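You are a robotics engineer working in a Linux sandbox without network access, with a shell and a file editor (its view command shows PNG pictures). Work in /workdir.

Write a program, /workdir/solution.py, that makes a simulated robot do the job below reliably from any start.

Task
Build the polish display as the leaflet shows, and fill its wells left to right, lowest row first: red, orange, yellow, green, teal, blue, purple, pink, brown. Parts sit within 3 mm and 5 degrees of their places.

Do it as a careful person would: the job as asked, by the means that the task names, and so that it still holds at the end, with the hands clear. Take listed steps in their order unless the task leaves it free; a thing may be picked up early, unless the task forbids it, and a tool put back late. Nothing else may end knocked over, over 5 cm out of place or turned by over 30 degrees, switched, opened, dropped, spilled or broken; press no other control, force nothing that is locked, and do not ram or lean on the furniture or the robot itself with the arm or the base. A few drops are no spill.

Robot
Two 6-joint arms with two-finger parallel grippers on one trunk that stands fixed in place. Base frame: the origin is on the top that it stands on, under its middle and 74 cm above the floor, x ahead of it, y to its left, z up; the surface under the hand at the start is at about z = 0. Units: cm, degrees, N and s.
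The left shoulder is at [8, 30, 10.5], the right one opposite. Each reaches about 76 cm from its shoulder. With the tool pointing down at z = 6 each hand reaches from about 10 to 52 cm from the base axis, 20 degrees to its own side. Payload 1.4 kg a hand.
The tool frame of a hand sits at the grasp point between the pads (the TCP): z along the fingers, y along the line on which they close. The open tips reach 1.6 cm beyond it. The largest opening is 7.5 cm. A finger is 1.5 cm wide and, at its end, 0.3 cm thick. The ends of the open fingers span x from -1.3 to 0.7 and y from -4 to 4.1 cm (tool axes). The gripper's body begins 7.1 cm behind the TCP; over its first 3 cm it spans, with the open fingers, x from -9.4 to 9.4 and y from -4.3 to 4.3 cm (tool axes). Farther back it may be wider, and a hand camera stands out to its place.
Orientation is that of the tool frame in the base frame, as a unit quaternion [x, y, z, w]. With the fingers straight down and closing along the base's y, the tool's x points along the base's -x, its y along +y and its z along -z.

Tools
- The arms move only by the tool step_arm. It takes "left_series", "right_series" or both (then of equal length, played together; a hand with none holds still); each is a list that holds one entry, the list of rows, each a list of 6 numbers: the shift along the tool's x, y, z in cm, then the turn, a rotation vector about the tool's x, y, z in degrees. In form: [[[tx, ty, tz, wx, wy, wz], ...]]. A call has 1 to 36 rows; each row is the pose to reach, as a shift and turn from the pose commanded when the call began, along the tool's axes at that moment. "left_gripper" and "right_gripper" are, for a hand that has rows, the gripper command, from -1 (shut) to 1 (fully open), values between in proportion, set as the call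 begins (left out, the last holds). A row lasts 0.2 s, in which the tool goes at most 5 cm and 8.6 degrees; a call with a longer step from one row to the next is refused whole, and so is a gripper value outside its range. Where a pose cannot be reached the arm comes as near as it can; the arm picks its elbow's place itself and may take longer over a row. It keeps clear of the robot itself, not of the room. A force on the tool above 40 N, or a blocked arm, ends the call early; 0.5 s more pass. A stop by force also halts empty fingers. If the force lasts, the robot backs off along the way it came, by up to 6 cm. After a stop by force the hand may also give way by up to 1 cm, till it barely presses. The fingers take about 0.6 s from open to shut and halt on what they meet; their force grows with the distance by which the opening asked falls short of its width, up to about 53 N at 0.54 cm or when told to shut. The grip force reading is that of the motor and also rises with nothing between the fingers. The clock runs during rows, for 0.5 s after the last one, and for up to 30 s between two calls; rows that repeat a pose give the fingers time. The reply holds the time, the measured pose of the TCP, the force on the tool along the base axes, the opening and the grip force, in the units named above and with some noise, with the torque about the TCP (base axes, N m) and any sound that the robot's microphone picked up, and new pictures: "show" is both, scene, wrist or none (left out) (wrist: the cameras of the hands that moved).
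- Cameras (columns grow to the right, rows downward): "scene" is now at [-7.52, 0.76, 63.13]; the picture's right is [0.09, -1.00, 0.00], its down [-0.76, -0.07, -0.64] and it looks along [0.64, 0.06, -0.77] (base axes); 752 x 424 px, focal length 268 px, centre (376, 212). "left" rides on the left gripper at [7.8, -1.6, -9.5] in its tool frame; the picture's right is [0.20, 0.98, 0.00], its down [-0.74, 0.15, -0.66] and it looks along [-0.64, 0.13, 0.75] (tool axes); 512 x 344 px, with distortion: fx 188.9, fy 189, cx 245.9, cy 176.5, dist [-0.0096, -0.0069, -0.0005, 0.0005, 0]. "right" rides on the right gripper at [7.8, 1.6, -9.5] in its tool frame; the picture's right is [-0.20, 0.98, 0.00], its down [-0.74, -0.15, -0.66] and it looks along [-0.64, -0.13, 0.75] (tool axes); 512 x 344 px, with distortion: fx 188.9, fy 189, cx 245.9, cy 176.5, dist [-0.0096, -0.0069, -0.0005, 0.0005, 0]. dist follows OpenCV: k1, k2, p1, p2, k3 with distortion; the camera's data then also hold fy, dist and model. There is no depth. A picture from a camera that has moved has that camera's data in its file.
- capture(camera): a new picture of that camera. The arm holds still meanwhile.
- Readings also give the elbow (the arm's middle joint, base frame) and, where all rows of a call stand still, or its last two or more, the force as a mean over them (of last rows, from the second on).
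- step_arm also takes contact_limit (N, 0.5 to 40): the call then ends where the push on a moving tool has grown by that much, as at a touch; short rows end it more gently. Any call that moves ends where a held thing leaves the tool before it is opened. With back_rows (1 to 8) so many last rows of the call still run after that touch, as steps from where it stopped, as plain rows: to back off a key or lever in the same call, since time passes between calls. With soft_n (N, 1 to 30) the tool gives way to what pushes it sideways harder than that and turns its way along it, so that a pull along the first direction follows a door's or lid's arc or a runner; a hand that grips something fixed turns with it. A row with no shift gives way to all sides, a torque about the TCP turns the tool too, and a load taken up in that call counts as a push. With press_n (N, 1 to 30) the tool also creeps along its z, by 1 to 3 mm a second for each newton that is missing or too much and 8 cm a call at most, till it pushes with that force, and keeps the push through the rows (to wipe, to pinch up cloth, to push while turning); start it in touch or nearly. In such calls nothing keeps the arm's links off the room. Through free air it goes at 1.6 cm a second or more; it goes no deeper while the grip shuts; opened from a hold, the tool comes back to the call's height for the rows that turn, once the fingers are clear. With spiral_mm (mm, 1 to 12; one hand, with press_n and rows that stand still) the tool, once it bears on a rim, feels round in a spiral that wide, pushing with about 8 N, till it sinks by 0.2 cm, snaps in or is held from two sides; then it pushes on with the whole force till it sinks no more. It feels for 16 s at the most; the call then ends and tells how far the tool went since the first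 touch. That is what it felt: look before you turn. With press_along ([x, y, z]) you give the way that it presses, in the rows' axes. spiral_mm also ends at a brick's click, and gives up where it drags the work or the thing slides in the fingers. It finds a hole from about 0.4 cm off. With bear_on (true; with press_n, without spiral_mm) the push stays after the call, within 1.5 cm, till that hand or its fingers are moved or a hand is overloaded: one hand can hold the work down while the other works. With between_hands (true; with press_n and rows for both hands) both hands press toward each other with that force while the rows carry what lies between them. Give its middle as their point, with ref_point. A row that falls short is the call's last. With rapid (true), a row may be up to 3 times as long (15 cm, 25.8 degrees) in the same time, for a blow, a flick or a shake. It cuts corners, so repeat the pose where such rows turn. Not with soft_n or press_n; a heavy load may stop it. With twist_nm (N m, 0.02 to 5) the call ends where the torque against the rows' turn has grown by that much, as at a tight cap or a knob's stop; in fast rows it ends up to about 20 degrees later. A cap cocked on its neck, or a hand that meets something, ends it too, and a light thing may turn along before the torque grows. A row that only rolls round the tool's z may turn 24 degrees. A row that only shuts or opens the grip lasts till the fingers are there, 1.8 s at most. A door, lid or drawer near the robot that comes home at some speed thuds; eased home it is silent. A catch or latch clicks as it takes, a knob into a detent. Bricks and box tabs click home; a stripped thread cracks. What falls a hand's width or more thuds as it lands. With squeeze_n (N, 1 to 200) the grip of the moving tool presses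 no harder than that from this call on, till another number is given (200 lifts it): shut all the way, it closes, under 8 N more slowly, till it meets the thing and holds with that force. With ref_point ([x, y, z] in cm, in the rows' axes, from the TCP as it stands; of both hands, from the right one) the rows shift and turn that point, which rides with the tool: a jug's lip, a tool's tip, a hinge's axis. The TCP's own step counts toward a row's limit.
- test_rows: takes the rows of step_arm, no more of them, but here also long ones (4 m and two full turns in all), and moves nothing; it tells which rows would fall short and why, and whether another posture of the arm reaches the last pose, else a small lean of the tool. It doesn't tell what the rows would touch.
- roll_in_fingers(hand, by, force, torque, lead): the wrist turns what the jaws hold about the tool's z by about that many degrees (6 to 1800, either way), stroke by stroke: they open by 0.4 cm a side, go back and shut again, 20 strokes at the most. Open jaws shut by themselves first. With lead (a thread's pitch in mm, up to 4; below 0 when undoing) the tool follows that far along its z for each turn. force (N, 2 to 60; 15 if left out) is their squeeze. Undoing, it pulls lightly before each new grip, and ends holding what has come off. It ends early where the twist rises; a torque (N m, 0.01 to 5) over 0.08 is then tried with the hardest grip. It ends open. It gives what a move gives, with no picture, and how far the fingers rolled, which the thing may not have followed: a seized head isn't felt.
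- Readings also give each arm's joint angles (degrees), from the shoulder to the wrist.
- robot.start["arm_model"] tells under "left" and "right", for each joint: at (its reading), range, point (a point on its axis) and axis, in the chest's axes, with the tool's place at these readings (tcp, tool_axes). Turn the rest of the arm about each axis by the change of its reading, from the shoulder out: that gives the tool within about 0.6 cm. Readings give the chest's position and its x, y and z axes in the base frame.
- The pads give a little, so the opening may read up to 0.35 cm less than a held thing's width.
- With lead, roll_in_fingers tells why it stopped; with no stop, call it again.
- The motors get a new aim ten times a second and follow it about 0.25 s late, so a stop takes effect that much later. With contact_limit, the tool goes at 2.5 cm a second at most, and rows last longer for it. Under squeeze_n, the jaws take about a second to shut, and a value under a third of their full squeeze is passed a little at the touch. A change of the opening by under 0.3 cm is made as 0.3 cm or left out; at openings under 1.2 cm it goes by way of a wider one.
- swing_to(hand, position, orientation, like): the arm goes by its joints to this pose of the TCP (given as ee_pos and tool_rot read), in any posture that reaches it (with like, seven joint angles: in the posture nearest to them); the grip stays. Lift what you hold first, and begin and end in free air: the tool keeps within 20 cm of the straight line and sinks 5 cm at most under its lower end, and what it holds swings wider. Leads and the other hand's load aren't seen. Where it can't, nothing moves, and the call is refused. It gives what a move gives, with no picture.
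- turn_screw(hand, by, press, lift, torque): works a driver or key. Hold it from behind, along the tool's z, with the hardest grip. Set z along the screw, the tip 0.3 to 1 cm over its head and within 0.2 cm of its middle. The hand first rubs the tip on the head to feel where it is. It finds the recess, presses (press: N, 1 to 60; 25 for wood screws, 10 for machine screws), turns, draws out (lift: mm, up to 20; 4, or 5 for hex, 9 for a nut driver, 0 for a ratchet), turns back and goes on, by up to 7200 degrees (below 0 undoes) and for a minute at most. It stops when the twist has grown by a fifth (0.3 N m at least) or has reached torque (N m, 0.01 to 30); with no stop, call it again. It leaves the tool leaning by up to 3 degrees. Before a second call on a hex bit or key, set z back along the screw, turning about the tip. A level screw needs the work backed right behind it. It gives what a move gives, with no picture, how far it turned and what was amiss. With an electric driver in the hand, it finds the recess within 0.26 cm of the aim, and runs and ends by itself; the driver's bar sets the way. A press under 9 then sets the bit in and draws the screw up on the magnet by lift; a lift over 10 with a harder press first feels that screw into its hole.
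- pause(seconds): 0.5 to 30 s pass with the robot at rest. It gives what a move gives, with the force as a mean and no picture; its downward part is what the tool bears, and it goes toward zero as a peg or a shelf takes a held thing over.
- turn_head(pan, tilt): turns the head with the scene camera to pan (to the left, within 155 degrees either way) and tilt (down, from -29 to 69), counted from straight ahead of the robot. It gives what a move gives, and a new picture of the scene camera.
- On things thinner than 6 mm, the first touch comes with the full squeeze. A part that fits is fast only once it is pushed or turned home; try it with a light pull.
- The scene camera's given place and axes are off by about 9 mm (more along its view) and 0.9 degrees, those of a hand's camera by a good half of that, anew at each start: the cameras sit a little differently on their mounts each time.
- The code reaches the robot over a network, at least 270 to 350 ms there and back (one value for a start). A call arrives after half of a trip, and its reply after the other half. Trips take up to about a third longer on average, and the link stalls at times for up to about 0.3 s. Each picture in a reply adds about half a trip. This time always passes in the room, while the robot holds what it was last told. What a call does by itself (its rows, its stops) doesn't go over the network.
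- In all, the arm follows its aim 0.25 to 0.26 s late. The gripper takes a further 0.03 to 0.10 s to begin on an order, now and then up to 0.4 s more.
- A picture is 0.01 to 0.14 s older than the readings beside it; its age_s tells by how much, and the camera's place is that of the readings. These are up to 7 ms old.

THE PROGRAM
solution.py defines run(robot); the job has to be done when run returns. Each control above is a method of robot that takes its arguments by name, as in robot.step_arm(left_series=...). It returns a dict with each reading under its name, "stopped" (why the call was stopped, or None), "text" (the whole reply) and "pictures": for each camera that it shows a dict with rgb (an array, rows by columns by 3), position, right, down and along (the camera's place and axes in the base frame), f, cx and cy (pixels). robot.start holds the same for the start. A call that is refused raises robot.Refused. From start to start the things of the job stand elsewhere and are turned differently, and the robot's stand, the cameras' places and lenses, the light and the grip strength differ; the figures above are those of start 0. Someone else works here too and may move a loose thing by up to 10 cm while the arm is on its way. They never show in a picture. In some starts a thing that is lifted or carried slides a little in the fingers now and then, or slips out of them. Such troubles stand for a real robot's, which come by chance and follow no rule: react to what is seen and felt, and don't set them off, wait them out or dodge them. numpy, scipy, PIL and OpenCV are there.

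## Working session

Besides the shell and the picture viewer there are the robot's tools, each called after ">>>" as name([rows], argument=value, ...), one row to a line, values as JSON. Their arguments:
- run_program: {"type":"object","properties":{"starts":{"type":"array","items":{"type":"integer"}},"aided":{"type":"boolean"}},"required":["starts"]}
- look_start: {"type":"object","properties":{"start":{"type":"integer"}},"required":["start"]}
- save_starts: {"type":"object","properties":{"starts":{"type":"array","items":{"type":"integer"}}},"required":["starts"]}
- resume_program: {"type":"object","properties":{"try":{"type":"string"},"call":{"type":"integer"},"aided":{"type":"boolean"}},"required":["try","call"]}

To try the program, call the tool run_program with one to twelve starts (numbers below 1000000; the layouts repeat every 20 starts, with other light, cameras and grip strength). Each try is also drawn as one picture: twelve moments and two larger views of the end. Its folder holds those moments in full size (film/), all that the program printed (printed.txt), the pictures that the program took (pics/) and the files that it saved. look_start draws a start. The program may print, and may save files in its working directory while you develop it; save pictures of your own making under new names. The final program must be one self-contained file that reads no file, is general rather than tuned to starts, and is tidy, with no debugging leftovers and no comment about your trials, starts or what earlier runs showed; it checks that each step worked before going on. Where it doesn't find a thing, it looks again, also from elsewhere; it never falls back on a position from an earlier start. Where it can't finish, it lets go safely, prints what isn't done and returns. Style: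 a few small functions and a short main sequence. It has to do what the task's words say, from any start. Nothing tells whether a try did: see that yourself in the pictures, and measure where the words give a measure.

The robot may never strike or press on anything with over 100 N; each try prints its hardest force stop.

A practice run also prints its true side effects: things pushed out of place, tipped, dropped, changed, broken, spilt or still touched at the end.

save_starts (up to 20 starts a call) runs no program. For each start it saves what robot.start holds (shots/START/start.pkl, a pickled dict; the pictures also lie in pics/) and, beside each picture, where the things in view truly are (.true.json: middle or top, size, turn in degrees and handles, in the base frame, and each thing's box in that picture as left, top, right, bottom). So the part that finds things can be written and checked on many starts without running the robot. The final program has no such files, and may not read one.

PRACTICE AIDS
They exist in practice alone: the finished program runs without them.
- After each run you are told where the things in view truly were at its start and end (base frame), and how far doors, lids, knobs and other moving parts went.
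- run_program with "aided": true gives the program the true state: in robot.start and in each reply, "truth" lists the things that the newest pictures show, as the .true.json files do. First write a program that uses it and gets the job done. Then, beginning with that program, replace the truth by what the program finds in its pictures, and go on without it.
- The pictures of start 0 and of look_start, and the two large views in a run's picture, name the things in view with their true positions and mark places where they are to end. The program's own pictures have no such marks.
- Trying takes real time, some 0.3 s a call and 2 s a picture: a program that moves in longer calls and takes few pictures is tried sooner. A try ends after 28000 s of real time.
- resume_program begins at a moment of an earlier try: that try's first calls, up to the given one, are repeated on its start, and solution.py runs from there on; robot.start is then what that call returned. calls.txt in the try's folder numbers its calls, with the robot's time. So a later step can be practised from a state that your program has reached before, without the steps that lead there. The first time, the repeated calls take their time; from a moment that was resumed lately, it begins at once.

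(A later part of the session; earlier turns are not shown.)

```bash
cd /workdir; cat dev/src/10_poses.py dev/src/20_shapes.py dev/src/25_kinds.py
```

```text
"""Builds the polish display and fills its wells.

Every part is followed in the pictures by its edges, in one Kalman filter that also learns where the
arms and cameras truly are. Grips, views and paths are planned against that model of the table.
Lengths are in cm. A part's frame lies at the middle of its underside, with x to the back, y to the
left and z up as it sits in the finished display.
"""
import itertools
from functools import lru_cache

import cv2
import numpy as np
from scipy.spatial import ConvexHull
from scipy.spatial.transform import Rotation

inv, norm = np.linalg.inv, np.linalg.norm
X, Y, Z = np.eye(3)
DEG = np.pi / 180
RANDOM = np.random.default_rng(0)


# ---------------------------------------------------------------- poses

def pose(rotation, position):
    T = np.eye(4)
    T[:3, :3], T[:3, 3] = rotation, position
    return T


def shift(x=0., y=0., z=0.):
    """The pose of a shift; arrays give an array of poses."""
    T = np.zeros(np.broadcast(x, y, z).shape + (4, 4)) + np.eye(4)
    T[..., 0, 3], T[..., 1, 3], T[..., 2, 3] = x, y, z
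    return T


def turn(axis, degrees):
    """The turn about a unit axis; an array of angles gives an array of poses."""
    a = np.asarray(degrees, float)[..., None, None] * DEG
    K = np.zeros((4, 4))
    K[:3, :3] = np.cross(np.eye(3), axis)
    return np.eye(4) + np.sin(a) * K + (1 - np.cos(a)) * (K @ K)


def about(point, T):
    """The motion T, with its turn taken about the point."""
    return shift(*point) @ T @ shift(*-np.asarray(point, float))


def to_pose(step):
    """The pose of a step: a shift and a rotation vector in radians."""
    return pose(cv2.Rodrigues(np.array(step[3:], float))[0], step[:3])


def to_step(T):
    return np.r_[T[:3, 3], Rotation.from_matrix(T[:3, :3]).as_rotvec()]


def adjoint(T):
    R = T[:3, :3]
    return np.block([[R, np.cross(T[:3, 3], R.T).T], [np.zeros((3, 3)), R]])


def apply(T, points):
    return np.asarray(points, float) @ np.swapaxes(T[..., :3, :3], -1, -2) + (T[..., None, :3, 3] if T.ndim > 2 else T[:3, 3])


def unit(v):
    return v / (norm(v, axis=-1, keepdims=True) + 1e-12)


def apart(A, B):
    """How far apart two poses are, in cm and in degrees."""
    step = to_step(inv(A) @ B)
    return norm(step[:3]), norm(step[3:]) / DEG


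def between(A, B, cm=1., degrees=3.):
    """Poses on the straight way from A to B, without A, in steps no longer than given."""
    step = to_step(inv(A) @ B)
    n = int(max(norm(step[:3]) / cm, norm(step[3:]) / DEG / degrees)) + 1
    return [A @ to_pose(step * i / n) for i in range(1, n + 1)]


def spread(cm, degrees):
    """Six standard deviations of a pose, each given once or for x, y and z."""
    return np.r_[np.ones(3) * cm, np.ones(3) * degrees * DEG]


# ---------------------------------------------------------------- the arms' build

DOWN = turn(Y, 180)
UPPER_ARM, FOREARM, WRIST = 26.4, 25.23, 7.39
LINKS = (shift(6, 0, 10.5), shift(x=2), shift(z=UPPER_ARM), shift(x=FOREARM), shift(z=-WRIST), shift())
AXES = (Z, Y, Y, Y, X, Z)
TOOL = DOWN @ shift(4.4, 0, 16.64)
JOINT_LOW = np.array([-130, -80, -72, -164.2, -88, -118])
JOINT_HIGH = np.array([130, 118, 71.2, 11.7, 88, 118])
SHOULDER_Y = 30.


def chain(joints, side):
    """The frames of the six links and of the tool; side is 1 for the left arm and -1 for the right."""
    frames = [shift(y=side * SHOULDER_Y)]
    for i, (link, axis) in enumerate(zip(LINKS, AXES)):
        frames.append(frames[-1] @ link @ turn(axis, joints[..., i]))
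    return frames[1:] + [frames[-1] @ TOOL]


def solve_joints(tool, side):
    """The joint angles of a tool pose or an array of them; the arm is straight where it is out of reach."""
    wrist = tool @ inv(TOOL)
    x, y, z = np.moveaxis(wrist[..., :3, 3] - (6, side * SHOULDER_Y, 10.5), -1, 0)
    heading = np.arctan2(y, x)
    M = turn(Z, -heading / DEG) @ wrist
    lean = np.arctan2(M[..., 0, 2], M[..., 2, 2])
    x, z = np.hypot(x, y) - 2 + WRIST * np.sin(lean), z + WRIST * np.cos(lean)
    bend = np.arccos(np.clip((x * x + z * z - UPPER_ARM ** 2 - FOREARM ** 2) / (2 * UPPER_ARM * FOREARM), -1, 1))
    shoulder = np.arctan2(x, z) - np.arctan2(FOREARM * np.sin(bend), UPPER_ARM + FOREARM * np.cos(bend))
    elbow = bend - np.pi / 2
    return np.stack([heading, shoulder, elbow, lean - shoulder - elbow, -np.arcsin(np.clip(M[..., 1, 2], -1, 1)),
                     np.arctan2(M[..., 1, 0], M[..., 1, 1])], -1) / DEG


# ---------------------------------------------------------------- shapes

def box(x, y, z):
    """A box from its three ranges; a single number is a size about zero."""
    return np.array([(-r / 2, r / 2) if np.isscalar(r) else r for r in (x, y, z)], float)


def corners(b):
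    return np.array(list(itertools.product(*b)))


def planes(points):
    """The six faces of a box or wedge with these corners, as rows (normal, offset)."""
    return np.unique(ConvexHull(points).equations.round(4), axis=0)


def spaced(low, high, step):
    return np.linspace(low, high, max(2, int(np.ceil((high - low) / step)) + 1))


def skin(boxes, step=.8):
    """Points all over the faces of boxes."""
    grids = [np.stack(np.meshgrid(*(spaced(*r, step) for r in b), indexing='ij'), -1).reshape(-1, 3) for b in boxes]
    return np.vstack([g[((g == b[:, 0]) | (g == b[:, 1])).any(1)] for g, b in zip(grids, boxes)])


def edge(a, b, face1, face2, radius=0., tone=0, rim=0, gloss=0., step=.3):
    """Points along an edge, as rows: place, direction, the normals of its two faces, its rounding, the index of
    the tone that it bounds, whether it is a rim (seen on face 1, which is lighter than what lies toward face 2) or
    shows only as an outline, and the sine of the angle under which its faces only mirror their surroundings."""
    a, b = np.array(a, float), np.array(b, float)
    n = max(2, round(norm(b - a) / step))
    places = a + (b - a) * ((np.arange(n)[:, None] + 1) / (n + 1))
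    return np.c_[places, np.tile(np.r_[unit(b - a), face1, face2, radius, tone, rim, gloss], (n, 1))]


def outline(boxes, radius=0., gloss=0., step=.3):
    """The outer edges of boxes that touch each other."""
    rows = []
    for b in boxes:
        for k, s, t in itertools.product(range(3), (0, 1), (0, 1)):
            i, j = (k + 1) % 3, (k + 2) % 3
            ends = np.zeros((2, 3))
            ends[:, k] = b[k] + (radius, -radius)
            ends[:, i], ends[:, j] = b[i, s] - (2 * s - 1) * radius, b[j, t] - (2 * t - 1) * radius
            e = edge(*ends, np.eye(3)[i] * (2 * s - 1), np.eye(3)[j] * (2 * t - 1), radius, gloss=gloss, step=step)
            touching = sum(((e[:, :3] > o[:, 0] - .1) & (e[:, :3] < o[:, 1] + .1)).all(1) for o in boxes)
            rows.append(e[touching == 1])
    return np.vstack(rows)


def rim(x, y, length, width, z, hole, inset=0., step=.3, face=Z):
    """The edges of a rectangle on a light face: the face's own border, or that of a darker hole in it."""
    rows = []
    for out, reach, along, half in ((X, length / 2, Y, width / 2), (Y, width / 2, X, length / 2)):
        for s in (-1, 1):
            middle, run = (x, y, z) + s * reach * out, (half - inset) * along
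            rows.append(edge(middle - run, middle + run, face, -s * out if hole else s * out, rim=1, step=step))
    return np.vstack(rows)


def cylinder(radius, low, high, tone):
    """The outline of an upright cylinder and of its top."""
    rows = [edge((0, 0, low), (0, 0, high), a, b, radius, tone) for a, b in ((X, Y), (Y, -X), (-X, -Y), (-Y, X))]
    for out in turn(Z, np.arange(0, 360, 20))[:, :3, 0]:
        rows.append([np.r_[radius * out + high * Z, np.cross(Z, out), Z, out, 0, tone, 0, 0]])
    return np.vstack(rows)


class Shape:
    """Boxes, the edges by which they are found, and further edges by which they can be followed."""

    def __init__(self, boxes, marks, others=()):
        self.boxes, self.marks, self.edges = np.array(boxes), np.vstack(marks), np.vstack([*marks, *others])
        self.planes = np.array([planes(corners(b)) for b in boxes])
        self.balls = np.pad(skin(boxes), ((0, 0), (0, 1)))
        self.bounds = np.c_[self.boxes[..., 0].min(0), self.boxes[..., 1].max(0)]
        self.middle = self.bounds.mean(1)


SLOT_Y, SLOT_FLOOR, FOOT_TOP, TRAY_TOP = 8.8, .5, 1.8, .8
WELL_FLOOR, SHELF_TOP, BOTTLE_SHOULDER = .6, 1.6, 3.4
WELL_Y = (5.2, 0., -5.2)
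# The steps of a panel from front to back: their ends and height, and the middle, length and top of the tab on each.
STEPS = ((-9.2, -7.4, 2.1, -8.4, .8, 3.4), (-7.4, -2.4, 3.5, -4.9, 2., 4.8), (-2.4, 2.6, 7., .1, 2., 8.3),
         (2.6, 7.6, 10.5, 5.1, 2., 11.8), (7.6, 9.2, 18.8, 8.4, .8, 20.1))
PANEL_BOXES = [b for front, back, height, x, length, top in STEPS for b in (
    box((front, back), .8, (0, height)), box((x - length / 2, x + length / 2), .8, (height, top)))]
BOTTLE_BODY, BOTTLE_CAP = box(2.6, 2.6, (0, BOTTLE_SHOULDER)), box(1.4, 1.4, (BOTTLE_SHOULDER, 6.4))
BOTTLE_CORE = skin([box(1.6, 1.6, (.6, 2.8))])
POLE, RACK = box((-9, 2.5), 7, (0, 70)), box(21, 5.6, (-1, 1.8))
WALLS = box((35, 99), 300, 200), box(300, (57, 99), 200)  # behind and to the left of the foot's middle

FOOT = Shape([box(20, 22, (0, FOOT_TOP))],
             [rim(0, 0, 20, 22, FOOT_TOP, False, .6, .8), edge((-9.24, -4.5, FOOT_TOP), (-9.24, 4.5, FOOT_TOP), Z, -X, rim=1, step=.6)]
             + [rim(0, y, 18.44, .84, FOOT_TOP, True, step=.4) for y in (-SLOT_Y, SLOT_Y)])
LEAFLET = Shape([box(30, 43, (-.4, 0))], [rim(0, 0, 30, 43, 0, False, .6, 1.)])
PANEL = Shape(PANEL_BOXES, [outline(PANEL_BOXES, gloss=.25)])
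WELL_RIMS = np.vstack([rim(0, y, 2.68, 2.68, SHELF_TOP, True, step=.4) for y in WELL_Y])
SHELF_RIMS = [[rim(0, 0, 4.2, 20.6, z, False, .3, .5, face)] + [rim(0, y, 2.06, .86, z, True, face=face) for y in (-SLOT_Y, SLOT_Y)]
              for z, face in ((SHELF_TOP, Z), (0, -Z))]
SHELF = Shape([box(4.2, 20.6, (0, SHELF_TOP))], [*SHELF_RIMS[0], WELL_RIMS], SHELF_RIMS[1])
RAIL = Shape([box(1.6, 20.6, (0, 1.8))], [outline([box(1.6, 20.6, (0, 1.8))], .08, .1)])
HEADER = Shape([box(1.6, 20.6, (0, 3.6))], [outline([box(1.6, 20.6, (0, 3.6))], .08, .3)])
BOTTLE = Shape([BOTTLE_BODY, BOTTLE_CAP], [outline([BOTTLE_BODY], .33, .36, .2), cylinder(.7, BOTTLE_SHOULDER + .3, 6.4, 1)])

# The finger on the tool's +y side, with its inner face at y = 0: its sections from tip to root, each as z, the
# far and the near x, and the inner and the outer y; and the line that its camera sees around it.
FINGER_SECTIONS = np.array([(1.55, -.6, .6, 0, .27), (-1.2, -3.3, .6, 0, .75), (-5, -8, .7, .3, 2.4), (-7.1, -9.4, .7, .3, 2.4)])
FINGER_LINE = np.array([(-3.27, .1, -1.5), (-.6, 0, 1.55), (.6, 0, 1.52), (.6, .27, 1.52), (.6, .75, -1.17), (.6, 2, -4.2)])
FULL_OPENING = 7.5


def finger_edges(opening):
    """The outline of both fingers, in the form that seen_edges() gives."""
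    inward = ((1, 1, -1), (0, 1, -1), -Z, -Y, -Y)
    rows = np.vstack([edge(a, b, way, (0, 1, 0), step=.2)[:, :11] for a, b, way in zip(FINGER_LINE, FINGER_LINE[1:], inward)])
    rows[:, 1] += opening / 2
    return np.vstack([rows, rows * np.r_[np.tile((1, -1, 1), 3), 1, 1]])


class Body:
    """A moving part of the robot: solids that hide and block, and balls (middle, radius) that may bump."""

    def __init__(self, solids, balls):
        self.planes, self.balls = np.array([planes(points) for points in solids]), np.array(balls, float)


def finger(side):
    def section(z, far, near, inner, outer, step):
        return [(x, side * y, z, 0) for x in spaced(far, near, step) for y in spaced(inner, outer, step)]
    pairs = list(zip(FINGER_SECTIONS, FINGER_SECTIONS[1:]))
    return Body([np.array(section(*a, 99) + section(*b, 99))[:, :3] for a, b in pairs],
                [ball for a, b in pairs for cut in np.linspace(a, b, 4) for ball in section(*cut, .8 if a[0] > 0 else 1.3)])


def rods(*specs):
    """A body of rods, each given by its two ends and its radius."""
    return Body([corners(np.c_[np.minimum(a, b) - r, np.maximum(a, b) + r]) for a, b, r in specs],
                [(*p, r) for a, b, r in specs for p in np.linspace(a, b, int(1.5 * norm(np.subtract(b, a)) / r) + 1)])


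def capsule(low, high, radius):
    """The planes round a rod along z with rounded ends."""
    normals = (turn(Z, np.arange(0, 360, 20))[:, None] @ turn(Y, np.arange(15, 180, 25)))[..., :3, 2].reshape(1, -1, 3)
    return np.concatenate([normals, -np.maximum(low * normals[..., 2:], high * normals[..., 2:]) - radius], -1)


FINGERS = {1: finger(1), -1: finger(-1)}
PALM_BOX = box((-9.4, .7), 9.4, (-10, -6.1))
PALM = Body([corners(PALM_BOX)], np.pad(skin([PALM_BOX], 1.3), ((0, 0), (0, 1)), constant_values=.4))
CAMERA_MOUNT = {s: pose(Rotation.from_matrix([(.2025 * s, -.7391, -.6424), (.9793, .1525 * s, .1333 * s), (0, -.656, .7547)]).as_matrix(),
                        (7.78, -1.615 * s, -9.5)) for s in (1, -1)}
CAMERA_BODY = {s: rods(((8.7, -1.8 * s, -10.5), (8.7, -1.8 * s, -10.5), 2.1), ((0, -s, -11.7), (7, -s, -11.7), 1.2)) for s in (1, -1)}
CAMERA_SOLIDS = (7, 8)  # their places among all solids of an arm
# The links, by the index of their frame in chain().
LINK_BODIES = {0: rods(((0, 0, -7), (0, 0, -1), 4)), 1: rods(*(((0, y, 0), (0, y, UPPER_ARM), 3.6) for y in (-1.2, 1.2))),
               2: rods(((0, 0, .7), (FOREARM, 0, .7), 4.2)), 3: rods(((4, 0, -WRIST), (7, 0, -WRIST), 3.6)), 5: rods(((0, 0, 1), (0, 0, -5), 3.2))}
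OWN_LINKS = {0: capsule(-10, -1, 4.4), 1: capsule(0, UPPER_ARM, 4.4)}  # what the robot keeps its fingers out of


# ---------------------------------------------------------------- how each kind of part is held and put in

# The tool's pose in the part, the width between the pads, the gap beside each pad on the way there, whether the pads
# lie on flat faces, and the cost of the grip for carrying the part and for putting it in.
GRIP = np.dtype([('pose', float, (4, 4)), ('width', float), ('gap', float), ('flat', bool), ('carrying', float), ('inserting', float)])
FINGER_GAP, TIGHT_GAP, RELEASE_GAP = .7, .4, .35
PAD = np.array([(x, 0, z) for z in np.arange(-1.1, 1.5, .25) for x in np.arange(z - 2.05, .6, .25)])


def hand_bodies(tool, opening, side):
    """The parts of a hand with their poses."""
    return [(FINGERS[s], tool @ shift(y=s * opening / 2)) for s in (1, -1)] + [(PALM, tool), (CAMERA_BODY[side], tool)]


def pinches(boxes, axis, width, spots, depths, flat=True, least_area=1.3):
    """Grips from all round a closing axis, with the finger tips some depth beyond a spot (x, y, z, cost of inserting)."""
    across = pose(Rotation.align_vectors([axis], [Y])[0].as_matrix(), 0)
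    rows = []
    for spot, depth, roll, angle in itertools.product(spots, depths, (0, 180), range(0, 360, 15)):
        T = shift(*spot[:3]) @ across @ turn(Y, angle) @ turn(Z, roll) @ shift(z=depth - 1.55)
        pad = apply(T, PAD)
        area = .0625 * np.any([((pad > b[:, 0]) & (pad < b[:, 1])).all(1) for b in boxes], axis=0).sum()
        if area > least_area:
            weakness = 3 / area + (0 if flat else .5)
            rows.append((T, width, FINGER_GAP, flat, weakness + .05 * norm(spot[:2]), weakness + spot[3] + 3 * (1 + T[2, 2])))
    return np.array(rows, GRIP)


def keyed(lead, keys):
    """A way into a seat through keys: a shift, tilts about x and y at the leading point, and a turn about z."""
    x, y, z, about_x, about_y, about_z = np.transpose(keys)
    return shift(x, y, z) @ turn(Z, about_z) @ about(lead, turn(X, about_x) @ turn(Y, about_y))


def panel_ways():
    """A rear corner dips into the slot and is pushed to its side and its end; then the panel is righted."""
    return [keyed((9.2, -.4 * s, 0), [
        (-.5, .35 * s, 2.7, 7 * s, 4, 0), (-.5, .35 * s, .9, 7 * s, 4, 0), (-.5, -s, .7, 7 * s, 4, 0), (-.5, 0, .2, 0, 4, 0),
        (.6, 0, .2, 0, 4, 0), (.5, 0, -.2, 0, -.5, 0), (0, 0, -.4, 0, 0, 0)]) for s in (1, -1)]


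def plate_ways(tab, inset, tilt, end):
    """Tilted, the plate lands on the tabs' front edges and is swept sideways till they catch; it is pushed back
    against them, with a waggle that brings both ends home, and levelled."""
    return [keyed((-tab / 2, 0, 0), [
        (-inset, 0, 2.8, 0, -tilt, 0), (-inset, 0, 1.05, 0, -tilt, 0), (-inset, .6, 1, 0, -tilt, 0), (-inset, -.6, .9, 0, -tilt, 0),
        (-inset, .4, .8, 0, -tilt, 0), (-inset, 0, .8, 0, -tilt, 0), (.5, 0, .7, 0, -tilt, .7), (.5, 0, .6, 0, -tilt, -.7),
        (.4, 0, .4, 0, -2, 0), (0, 0, end, 0, -1.5, 0)])]


def header_ways():
    """The posts sway, so the ends go in one by one: the first dips over its tab and is pushed against the tab's corner;
    then the second is led round over its tab till it drops."""
    return [keyed((-.4, 9.2 * s, 0), np.array([
        (-.3, .3, 2.6, -12, -12, 0), (-.3, .45, .8, -12, -12, 0), (.5, -1.1, .6, -12, -12, 0), (.4, -.7, .4, -5, 0, 0),
        (-.2, .2, 0, -4.5, 0, -1.3), (-.25, 1.4, 0, -4.5, -3, -1.6), (-.3, 1.4, 0, -.6, -3, -2), (.3, 1.4, 0, -.6, -3, 2),
        (.2, -.6, 0, -.6, -3, 1.4), (-.2, -.6, 0, -.6, -3, -1.4), (0, .3, 0, -.6, 0, 0), (0, .2, -.3, .6, 0, 0)]) * (1, s, 1, s, 1, s))
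        for s in (1, -1)]


def bottle_ways():
    """Tilted, a corner dips into the well and is pushed into the well's corner; then the bottle is righted and
    turned to and fro till it sinks."""
    return [keyed((1.3 * a, 1.3 * b, 0), [
        (-.35 * a, -.35 * b, 2.3, -7 * b, 7 * a, 0), (-.35 * a, -.35 * b, .6, -7 * b, 7 * a, 0), (.4 * a, .6 * b, .4, -7 * b, 7 * a, 0),
        (.4 * a, .6 * b, .2, 0, 0, 0), (0, 0, 0, 0, 0, 0), (0, 0, -.1, 0, 0, 6), (0, 0, -.2, 0, 0, -6), (0, 0, -.2, 0, 0, 0)])
        for a in (1, -1) for b in (1, -1)]


class Kind:
    """A kind of part: the turns that leave it the same, the ways it can lie and how far it may slant from them, its
    grips, its ways into a seat, and the room that the hand needs there."""

    def __init__(self, shape, turns, rests, slant, grips=(), ways=(), room=.1):
        self.shape, self.slant, self.room, self.loose = shape, slant, room, bool(grips)
        self.ways = np.array([way @ turn(Z, 360 * k / turns) for way in ways for k in range(turns)])
        self.span = 360 / turns
        # The keys that the part truly reaches; at the others it is stopped short.
        self.stops = [k for k, key in enumerate(ways[0]) if k == 1 or not key[:2, 3].any()] if ways else []
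        self.rests = [shift(z=-apply(T, shape.balls[:, :3])[:, 2].min()) @ T @ shift(*-shape.middle * (1, 1, 0)) for T in rests]
        self.grips = np.concatenate(grips) if grips else None


def panel_grips():
    """Grips on a panel's faces and, for one that lies flat, on its edges."""
    edges = [(X, 1.6, (8.4, 0, z)) for z in (12.8, 14.5, 17)] + [(X, 6.6, (5.9, 0, 9.3)), (Z, 4.8, (-4.9, 0, 2.4))]
    return ([pinches(PANEL_BOXES, Y, .8, [(3.6, 0, 6.3, 0), (5, 0, 7.5, .5), (-4.5, 0, 1.8, np.inf), (8.4, 0, 14, np.inf)], (1.55,))]
            + [pinches(PANEL_BOXES, axis, width, [(*spot, np.inf)], (.3,), least_area=.9) for axis, width, spot in edges])


def bar_grips(shape, depths, costs):
    """Grips across and over a bar; costs are those of inserting it from places along it. Those at its ends only carry it."""
    (_, width), (_, length), (_, height) = shape.bounds
    spots = [(0, y, height / 2, cost) for place, cost in costs.items() for y in {place, -place}]
    ends = [(0, y, height / 2, np.inf) for y in (length - .6, .6 - length)]
    return [pinches(shape.boxes, X, 2 * width, spots + ends, depths), pinches(shape.boxes, Z, height, spots, (.25, .55))]


UPRIGHT = np.eye(4)
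ROLLED = [UPRIGHT, turn(Y, 90), turn(Y, -90), turn(Y, 180)]
LEAFLETS = Kind(LEAFLET, 1, [turn(Y, -60)], (1, 3))
FEET = Kind(FOOT, 1, [UPRIGHT], (.2, .2))
PANELS = Kind(PANEL, 1, [UPRIGHT, turn(X, 90), turn(X, -90)], (1.5, .5), panel_grips(), panel_ways())
SHELVES = Kind(SHELF, 2, ROLLED, (1.2, 4), bar_grips(SHELF, (.25, .45), {0: 0, 2.6: 1, 6.5: np.inf}), plate_ways(2, .5, 8, -.2))
RAILS = Kind(RAIL, 2, ROLLED, (1.2, 4), bar_grips(RAIL, (.25, .5), {0: 0, 2.6: 1, 6.5: np.inf}), plate_ways(.8, .3, 14, .3), -.45)
HEADERS = Kind(HEADER, 2, ROLLED, (1.2, 4), bar_grips(HEADER, (.25, 1.), {0: 0, 2.6: .5, 5: 1.5, 7.5: 3}), header_ways())
BOTTLES = Kind(BOTTLE, 4, [UPRIGHT, turn(Y, 90)], (.7, .7),
               [pinches([BOTTLE_BODY], axis, 2.6, [(0, 0, 2.4, 0), (0, 0, 1.5, .5)], (0, .4, .9)) for axis in (X, Y)]
               + [pinches([BOTTLE_CAP], axis, 1.4, [(0, 0, 4.9, 1.5)], (.8, 1.3), False) for axis in turn(Z, np.arange(0, 180, 22.5))[:, :3, 0]]
               + [pinches([box(1.4, 1.4, (0, 6.4))], Z, 6.4, [(0, 0, 3.2, np.inf)], (.5, .8))],
               bottle_ways())
# The rolls about its length that a bar's outline doesn't tell apart; only the holes in its underside do.
LIKE_ROLLS = {RAILS: (0, 90, -90, 180), HEADERS: (0, 180)}
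```

```bash
cd /workdir; cat dev/src/30_vision.py dev/src/40_world.py
```

```text
# ---------------------------------------------------------------- pictures

COLOURS = 'red', 'orange', 'yellow', 'green', 'teal', 'blue', 'purple', 'pink', 'brown'
# The hues, saturations and values between which a colour fades in and, where four are given, out again.
STRONG, LIT = (.3, .65), (15, 50)
TONES = {'red': ((-14, -4, 13, 23), (.5, .85), (45, 85)), 'orange': ((13, 23, 28, 35), (.5, .85), (75, 125)),
         'yellow': ((44, 48.5, 55, 70), (.45, .8), (70, 130)), 'green': ((50, 100, 130, 150), STRONG, LIT),
         'teal': ((155, 175, 192, 210), STRONG, LIT), 'blue': ((200, 218, 236, 262), STRONG, LIT),
         'purple': ((245, 268, 290, 330), STRONG, LIT), 'pink': ((-45, -30, -16, 22), (.1, .33), (70, 165)),
         'brown': ((11, 21, 29, 38), STRONG, (15, 40, 80, 115)), 'gold': ((37, 43, 48, 54), (.4, .8), (30, 80)),
         'rose': ((-40, -26, -6, 24), (.15, .4), LIT)}


def ramp(value, middle, width):
    return np.clip((value - middle) / width + .5, 0, 1)


def sample(image, pixels):
    """The image's values at an array of pixels; outside it, those at its border."""
    flat = pixels.reshape(-1, 2).astype(np.float32)
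    rows = np.resize(flat, (len(flat) // 1024 + 1, 1024, 2))
    values = cv2.remap(image, rows, None, cv2.INTER_LINEAR, borderMode=cv2.BORDER_REPLICATE).reshape(-1, *image.shape[2:])
    return values[:len(flat)].reshape(pixels.shape[:-1] + image.shape[2:])


class Picture:
    def __init__(self, data, camera, robot):
        self.camera, self.solids = camera, robot @ camera.pose()
        self.focal, self.centre = np.array([data['f'], data.get('fy', data['f'])]), np.array([data['cx'], data['cy']])
        self.distortion = np.array(data.get('dist', np.zeros(5)), float)
        rgb = data['rgb'].astype(np.float32)
        self.size = np.array(rgb.shape[1::-1])
        plain = rgb[(rgb.min(2) > .72 * rgb.max(2)) & (rgb.min(2) > 60)]
        cast = np.median(plain / plain.mean(1, keepdims=True), 0) if len(plain) > 500 else 1
        self.rgb = (rgb / cast * 200 / np.percentile(rgb.mean(2), 97)).astype(np.float32)
        self.glare = .93 * 255 * 200 / np.percentile(rgb.mean(2), 97)
        self.hsv = cv2.cvtColor(self.rgb, cv2.COLOR_RGB2HSV)

    def robot(self):
        """The solids of the arms as they stood for this picture."""
        return self.solids @ inv(self.camera.pose())

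    def project(self, points):
        """The pixels of points in the camera's frame."""
        x, y = np.moveaxis(points[..., :2] / np.maximum(points[..., 2:], .5), -1, 0)
        k1, k2, p1, p2, k3 = self.distortion
        r = np.minimum(x * x + y * y, 3.5)
        scale = 1 + r * (k1 + r * (k2 + r * k3))
        bent = x * scale + 2 * p1 * x * y + p2 * (r + 2 * x * x), y * scale + p1 * (r + 2 * y * y) + 2 * p2 * x * y
        return np.stack(bent, -1) * self.focal + self.centre

    def rays(self, pixels):
        flat = cv2.undistortPoints(((pixels - self.centre) / self.focal).reshape(-1, 1, 2), np.eye(3), self.distortion)
        return np.c_[flat[:, 0], np.ones(len(flat))]

    def contains(self, points, border=3):
        pixels = self.project(points)
        return (pixels > border).all(-1) & (pixels < self.size - 1 - border).all(-1) & (points[..., 2] > 2)

    @lru_cache(100)
    def tone(self, name):
        """How much each pixel has of a tone, from 0 to about 1."""
        if name == 'white':
            return self.rgb.min(2) / 160
        if name == 'black':
            return 1 - self.rgb[..., 1] / 130
        hue, saturation, value = np.moveaxis(self.hsv, 2, 0)
        first = TONES[name][0][0]
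        amount = np.prod([np.interp(channel, knots, (0, 1, 1, 0)[:len(knots)])
                          for channel, knots in zip(((hue - first) % 360 + first, saturation, value), TONES[name])], axis=0)
        # Glossy faces mirror their surroundings and lose their hue, but most stay more vivid than those.
        vivid = ramp(saturation, .65, .6) * ramp(value, 45, 40) * (name not in ('pink', 'rose'))
        amount = amount + .4 * (1 - amount) * vivid
        if name == 'gold':
            amount = np.maximum(amount, ramp(self.rgb[..., 1], self.glare, 30))
        return amount.astype(np.float32)

    @lru_cache(30)
    def slopes(self, name, blur):
        """The gradient of a tone, or with no name of the colours, scaled so that a step of 1 gives about 1."""
        image = cv2.GaussianBlur(self.tone(name) if name else self.rgb / 200, (0, 0), blur)
        return [cv2.Sobel(image, -1, *d) * np.float32(np.hypot(blur, .8) * .31) for d in ((1, 0), (0, 1))]

    def slope(self, name, blur, pixels, normals):
        du, dv = (sample(image, pixels) for image in self.slopes(name, blur))
        return du * normals[..., 0] + dv * normals[..., 1] if name else du * normals[..., :1] + dv * normals[..., 1:]


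def bottle_colour(pictures, T):
    """The colour that pictures show in a bottle at a pose."""
    cores = [picture.project(apply(inv(picture.camera.pose()) @ T, BOTTLE_CORE)) for picture in pictures]
    return max(COLOURS, key=lambda colour: sum(sample(picture.tone(colour), core).sum() for picture, core in zip(pictures, cores)))


def hidden(eye, points, solids):
    """Which points lie in or behind convex solids, given by their planes."""
    at_eye = solids[..., :3] @ eye + solids[..., 3]
    rate = (solids[..., :3] @ (points - eye).T).astype(np.float32)
    with np.errstate(divide='ignore', invalid='ignore'):
        crossing = -at_eye[..., None].astype(np.float32) / rate
    enter = np.where(rate < 0, crossing, 0).max(1)
    leave = np.where(rate >= 0, crossing, 1).min(1)
    return ((np.maximum(enter, 0) < np.minimum(leave, 1))).any(0)


def grown(solids, margin):
    return solids - (0, 0, 0, margin)


def seen_edges(shape, eye):
    """The edge points of a shape that show from the eye: place, direction, way toward more of the tone, tone index,
    and how surely they show. A glossy face seen at a grazing angle may or may not keep its tone, so both its edges count."""
    e = shape.edges
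    place, along, face1, face2, radius, is_rim = e[:, :3], e[:, 3:6], e[:, 6:9], e[:, 9:12], e[:, 12:13], e[:, 14] > 0
    view = unit(eye - place)
    facing = np.array([(face * view).sum(1) for face in (face1, face2)])
    (least, most), mirrors, unclear = np.sort(facing, 0), .12 * (e[:, 15] > 0), .4 * (e[:, 15] > 0)
    out = unit(np.cross(along, view))
    out *= np.sign((out * (face1 + face2)).sum(1))[:, None]
    out[is_rim] = face2[is_rim]
    place = place + radius * out
    shows = np.where(is_rim, facing[0] > .15, (least < 0) & (most > mirrors) | (least < unclear) & (most > unclear))
    shows &= np.abs((along * view).sum(1)) < .97
    shows[shows] = ~hidden(eye, place[shows] + .03 * out[shows], grown(shape.planes, -.05 - min(radius.max(), .2)))
    return np.c_[place, along, -out, e[:, 13], np.where(is_rim | (least < mirrors) & (most > unclear), 1, .3)][shows]


class EdgeFit:
    """Fits the pose of a shape before a camera to one picture, from a guess and its covariance."""
    SWELL = .04  # by so much blur and gloss make a thing look larger or smaller than it is

    def __init__(self, picture, edges, tones, guess, covariance):
        self.picture, self.tones, self.guess, self.covariance = picture, tones, guess, covariance
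        pixels = picture.project(apply(guess, edges[:, :3]))
        self.edges = edges[np.unique(np.c_[pixels // 2.5, edges[:, 6:9].round()], axis=0, return_index=True)[1]]

    def lay(self, step):
        """The edges' pixels, their normals and the pixels' derivatives by a further step."""
        T, project, places = self.guess @ to_pose(step), self.picture.project, self.edges[:, :3]
        points = apply(T, places)
        pixels = project(points)
        by_shift = np.stack([(project(points + .01 * d) - pixels) * 100 for d in T[:3, :3].T], -1)
        along, inward = (np.einsum('nij,nj->ni', by_shift, self.edges[:, k:k + 3]) for k in (3, 6))
        normals = unit(along[:, ::-1] * (1, -1))
        normals *= np.sign((normals * inward).sum(1))[:, None]
        return pixels, normals, np.concatenate([by_shift, np.cross(places[:, None], by_shift)], -1)

    def tone_slope(self, blur, pixels, normals):
        slope = np.zeros(pixels.shape[:-1], np.float32)
        for index, tone in enumerate(self.tones):
            these = self.edges[:, 9] == index
            if these.any():
                slope[these] = self.picture.slope(tone, blur, pixels[these], normals[these, None])
        return slope

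    def offsets(self, pixels, normals, reach):
        """How far along each normal the picture's edge lies, and how clear it is (0 to 1)."""
        d = np.arange(-reach - 1, reach + 1.1, .5)
        line = pixels[:, None] + d[:, None] * normals[:, None]
        slope = self.tone_slope(.7, line, normals)
        strength = slope if self.tones[0] in ('white', 'black') else norm(self.picture.slope(None, .7, line, normals[:, None]), axis=-1)
        before, peak, after = strength[:, :-4], strength[:, 2:-2], strength[:, 4:]
        is_peak = (peak >= strength[:, 1:-3]) & (peak > strength[:, 3:-1])
        clear = np.minimum(slope[:, 2:-2], peak * 2) * is_peak
        pick = np.arange(len(pixels)), (clear * np.exp(-.5 * (d[2:-2] / reach) ** 2)).argmax(1)
        fine = .5 * (before - after)[pick] / np.minimum((before - 2 * peak + after)[pick], -1e-6)
        return d[2:-2][pick[1]] + np.clip(fine, -.5, .5), ramp(clear[pick], .11, .14)

    def settle(self, step):
        """From a first step: the share of the edges found, and the fit's information matrix and vector."""
        prior, trust = inv(self.covariance + np.eye(6) * 1e-12), self.edges[:, 10] ** 2
        swell = np.hypot(.25, self.SWELL * self.picture.focal[0] / norm(apply(self.guess, self.edges[:, :3].mean(0))))
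        for reach in (3.5, 2.5, 2, 1.5):
            pixels, normals, derivative = self.lay(step)
            offset, clear = self.offsets(pixels, normals, reach)
            rows = np.einsum('ni,nij->nj', normals, derivative)
            target, common = offset + rows @ step, 0
            for _ in range(3):
                weight = clear * trust / (1 + ((target - rows @ step - common) / (.4 * reach)) ** 2) ** 2 / .6 ** 2
                total, pull = weight.sum() + 8 / swell ** 2, weight @ rows
                information = rows.T @ (rows * weight[:, None]) - np.outer(pull, pull) / total
                vector = rows.T @ (weight * target) - pull * (weight @ target) / total
                step = np.linalg.solve(information + prior, vector)
                common = weight @ (target - rows @ step) / total
        found = (clear > .2) & (np.abs(target - rows @ step - common) < 1)
        share = found.sum() / np.maximum(found, self.edges[:, 10]).sum() - .3 * step @ prior @ step / len(found)
        # Neighbouring points err alike, so many of them tell little more than a few dozen.
        worth = 1 / (1 + len(found) / 40)
        return share, information * worth, vector * worth

    def best(self):
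        return max((self.settle(step) for step in likely_steps([self], self.covariance)), key=lambda fit: fit[0])


def likely_steps(fits, covariance):
    """The few steps of a frame that best suit all its fits, found by drawing from its covariance and closing in."""
    root = np.linalg.cholesky(covariance + np.eye(6) * 1e-12)
    layouts = [(fit, pixels, normals, derivative @ root) for fit in fits for pixels, normals, derivative in [fit.lay(np.zeros(6))]]
    doubt = max(np.sqrt((moves ** 2).sum((1, 2)).mean()) for *_, moves in layouts)
    if doubt < 1.2:
        return [np.zeros(6)]
    draws = RANDOM.normal(size=(int(min(2500, 150 * doubt)), 6)) * 1.2
    for blur in (3, 2, 1.2)[int(doubt < 5):]:
        clear = sum(np.tanh(5 * fit.tone_slope(blur, pixels[:, None] + np.swapaxes(moves @ draws.T, 1, 2), normals)).sum(0)
                    for fit, pixels, normals, moves in layouts)
        best = draws[np.argsort(.3 * (draws ** 2).sum(1) - clear)[:25]]
        draws = np.vstack([best, best[RANDOM.integers(25, size=500)] + RANDOM.normal(size=(500, 6)) * min(.5, .8 * blur / doubt)])
    return [root @ draw for draw in best[[0, 2, 8]]]


# ---------------------------------------------------------------- the estimate of where everything is

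NOWHERE = shift(z=-500)


class Filter:
    """One Kalman filter over the errors of all frames."""

    def __init__(self):
        self.covariance, self.blocks = np.zeros((0, 0)), []

    def add(self, owner, deviations):
        n, m = len(self.covariance), len(deviations)
        self.covariance = np.pad(self.covariance, (0, m))
        self.covariance[n:, n:] = np.diag(deviations ** 2)
        self.blocks.append((owner, slice(n, n + m)))
        return slice(n, n + m)

    def truncate(self, count):
        """Forgets all but the first blocks."""
        del self.blocks[count:]
        size = self.blocks[-1][1].stop
        self.covariance = self.covariance[:size, :size]

    def save(self):
        return self.covariance.copy(), [dict(vars(owner)) for owner, _ in self.blocks]

    def restore(self, saved):
        self.covariance = saved[0].copy()
        for (owner, _), state in zip(self.blocks, saved[1]):
            vars(owner).update(state)

    def fade(self, block, keep, deviations):
        """Keeps a share of what is known about a block and adds new doubt."""
        keep = np.ones(len(deviations)) * keep
        self.covariance[block] *= keep[:, None]
        self.covariance[:, block] *= keep
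        self.covariance[block, block] += np.diag(deviations ** 2)

    def relation(self, frame, base):
        """The pose of a frame in a base, its derivative by the errors, and its covariance."""
        T = frame.pose()
        derivative = adjoint(inv(T)) @ (frame.twists() - base.twists())
        return inv(base.pose()) @ T, derivative, derivative @ self.covariance @ derivative.T

    def correct(self, derivative, information, vector):
        cross = self.covariance @ derivative.T
        gain = cross @ inv(np.eye(6) + information @ derivative @ cross)
        self.covariance -= gain @ information @ cross.T
        self.covariance = (self.covariance + self.covariance.T) / 2
        for owner, block in self.blocks:
            owner.nudge((gain @ vector)[block])

    def tie(self, frame, base, wanted, covariance):
        """Takes it as measured that a frame has the wanted pose in a base."""
        T, derivative, _ = self.relation(frame, base)
        information = inv(covariance)
        self.correct(derivative, information, information @ to_step(inv(T) @ wanted))


class Known:
    """A frame whose pose in the robot's base frame is not in doubt."""

    def __init__(self, filter):
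        self.filter, self.place = filter, np.eye(4)

    def pose(self):
        return self.place

    def twists(self):
        return np.zeros((6, len(self.filter.covariance)))


class Frame:
    """An uncertain pose that rides on a parent."""

    def __init__(self, parent, local, deviations):
        self.filter, self.parent, self.local = parent.filter, parent, local
        self.block = self.filter.add(self, deviations)

    def pose(self):
        return self.parent.pose() @ self.local

    def twists(self):
        twists = self.parent.twists()
        twists[:, self.block] += adjoint(self.pose())
        return twists

    def nudge(self, step):
        self.local = self.local @ to_pose(step)

    def doubt(self, deviations, axes=None):
        """The covariance of deviations along the axes of another pose."""
        lever = np.eye(6) if axes is None else adjoint(inv(self.pose()) @ axes)
        return lever @ np.diag(deviations ** 2) @ lever.T

    def loosen(self, deviations, axes=None):
        self.filter.covariance[self.block, self.block] += self.doubt(deviations, axes)

    def reset(self, parent, local, deviations):
        self.parent, self.local = parent, local
        self.filter.fade(self.block, 0, deviations)

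    def attach(self, parent):
        """Lets the frame ride on another parent from where it is."""
        self.local, derivative, _ = self.filter.relation(self, parent)
        self.parent, covariance = parent, self.filter.covariance
        covariance[self.block] = derivative @ covariance
        covariance[:, self.block] = covariance @ derivative.T


class Thing(Frame):
    """A part. It lies on the ground, rides on the arm that holds it, or sits on its seat on the foot.
    One that is lost stays an obstacle at the place where it was last seen."""

    def __init__(self, ground, name, kind, tones):
        super().__init__(ground, NOWHERE, spread(0, 0))
        self.name, self.kind, self.shape, self.tones = name, kind, kind.shape, tones
        self.found, self.seat, self.misses, self.tumbled, self.hint = False, None, 0, False, None

    def solids(self):
        return self.shape.planes @ inv(self.pose())

    def middle(self):
        return apply(self.pose(), self.shape.middle)

    def lowest(self):
        return apply(self.pose(), self.shape.balls[:, :3])[:, 2].min()


class Hand:
    """The true pose of a tool: its reading, with each joint off by an offset, a sag under weight and some play."""
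    OFFSET = np.array([.7, .7, .9, 2., 2.2, 2.5])
    SAG = np.array([0, .03, .15, .2, .55, 1.])
    PLAY = np.array([.09, .05, .07, .1, .12, .18])
    MASSES = ((1, (0, 0, 13), 1.2), (2, (13, 0, 0), 1.), (3, (2, 0, -4), .4), (4, (0, 0, 0), .4), (6, (-3, 0, -9), .8))

    def __init__(self, ground, side):
        self.filter, self.side = ground.filter, side
        self.stand = Frame(ground, shift(6, side * SHOULDER_Y), spread(.15, .2))
        self.errors = np.r_[np.zeros(6), self.SAG, np.zeros(6)]
        self.block = self.filter.add(self, np.r_[self.OFFSET, self.SAG * .6, self.PLAY])
        self.joints = None

    def take(self, reading):
        """Takes a new reading of the tool's pose; the play is drawn anew in the joints that have moved."""
        joints = solve_joints(reading, self.side)
        if self.joints is not None:
            self.shake(np.exp(-np.abs(joints - self.joints) / 2.5))
        self.reading, self.joints, self.mix = reading, joints, self.mixing(joints)

    def shake(self, keep, size=1):
        """Keeps a share of the play in each joint and draws the rest anew, in a multiple of its usual size."""
        keep = np.r_[np.ones(12), keep]
        self.errors = self.errors * keep
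        self.filter.fade(self.block, keep, np.r_[np.zeros(12), self.PLAY * size] * np.sqrt(1 - keep ** 2))

    def mixing(self, joints):
        """The matrix that turns the errors into degrees at each joint."""
        frames, torques = chain(joints, self.side), np.zeros(6)
        for link, point, mass in self.MASSES:
            place = apply(frames[link], point)
            for j in range(min(link + 1, 6)):
                (x, y, _), axis = place - frames[j][:3, 3], frames[j][:3, :3] @ AXES[j]
                torques[j] += .098 * mass * (x * axis[1] - y * axis[0])
        return np.hstack([np.eye(6), np.diag(torques), np.eye(6)])

    def misplacement(self):
        return self.stand.pose() @ shift(-6, -self.side * SHOULDER_Y)

    def true_joints(self):
        return self.joints + self.mix @ self.errors

    def frames(self, joints=None):
        """The frames of the links and the tool, as they are or at other true joint angles."""
        return self.misplacement() @ np.array(chain(self.true_joints() if joints is None else joints, self.side))

    def pose(self):
        return self.frames()[6]

    def twists(self):
        frames = self.frames()[:6]
        axes = np.einsum('nij,nj->ni', frames[:, :3, :3], AXES)
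        twists = self.stand.twists()
        twists[:, self.block] = np.c_[np.cross(frames[:, :3, 3], axes), axes].T @ self.mix * DEG
        return twists

    def nudge(self, step):
        self.errors = self.errors + step

    def solve(self, tools):
        """The true joint angles of true poses of the tool."""
        return solve_joints(inv(self.misplacement()) @ tools, self.side)

    def joint_room(self, joints):
        """Degrees left to the nearest joint limit, or to where the wrist comes over the shoulder and the arm would flip."""
        joints = joints - self.errors[:6]
        upper, fore, hand = np.moveaxis(np.cumsum(joints[..., 1:4], -1), -1, 0) * DEG
        out = UPPER_ARM * np.sin(upper) + FOREARM * np.cos(fore) - WRIST * np.sin(hand)
        return np.minimum(np.minimum(joints - JOINT_LOW, JOINT_HIGH - joints).min(-1), 3 * (out - 4))

    def readings_at(self, joints):
        """The poses that the motors read at a series of true joint angles."""
        return chain(np.array([q - self.mixing(q) @ self.errors for q in joints]), self.side)[6]
```

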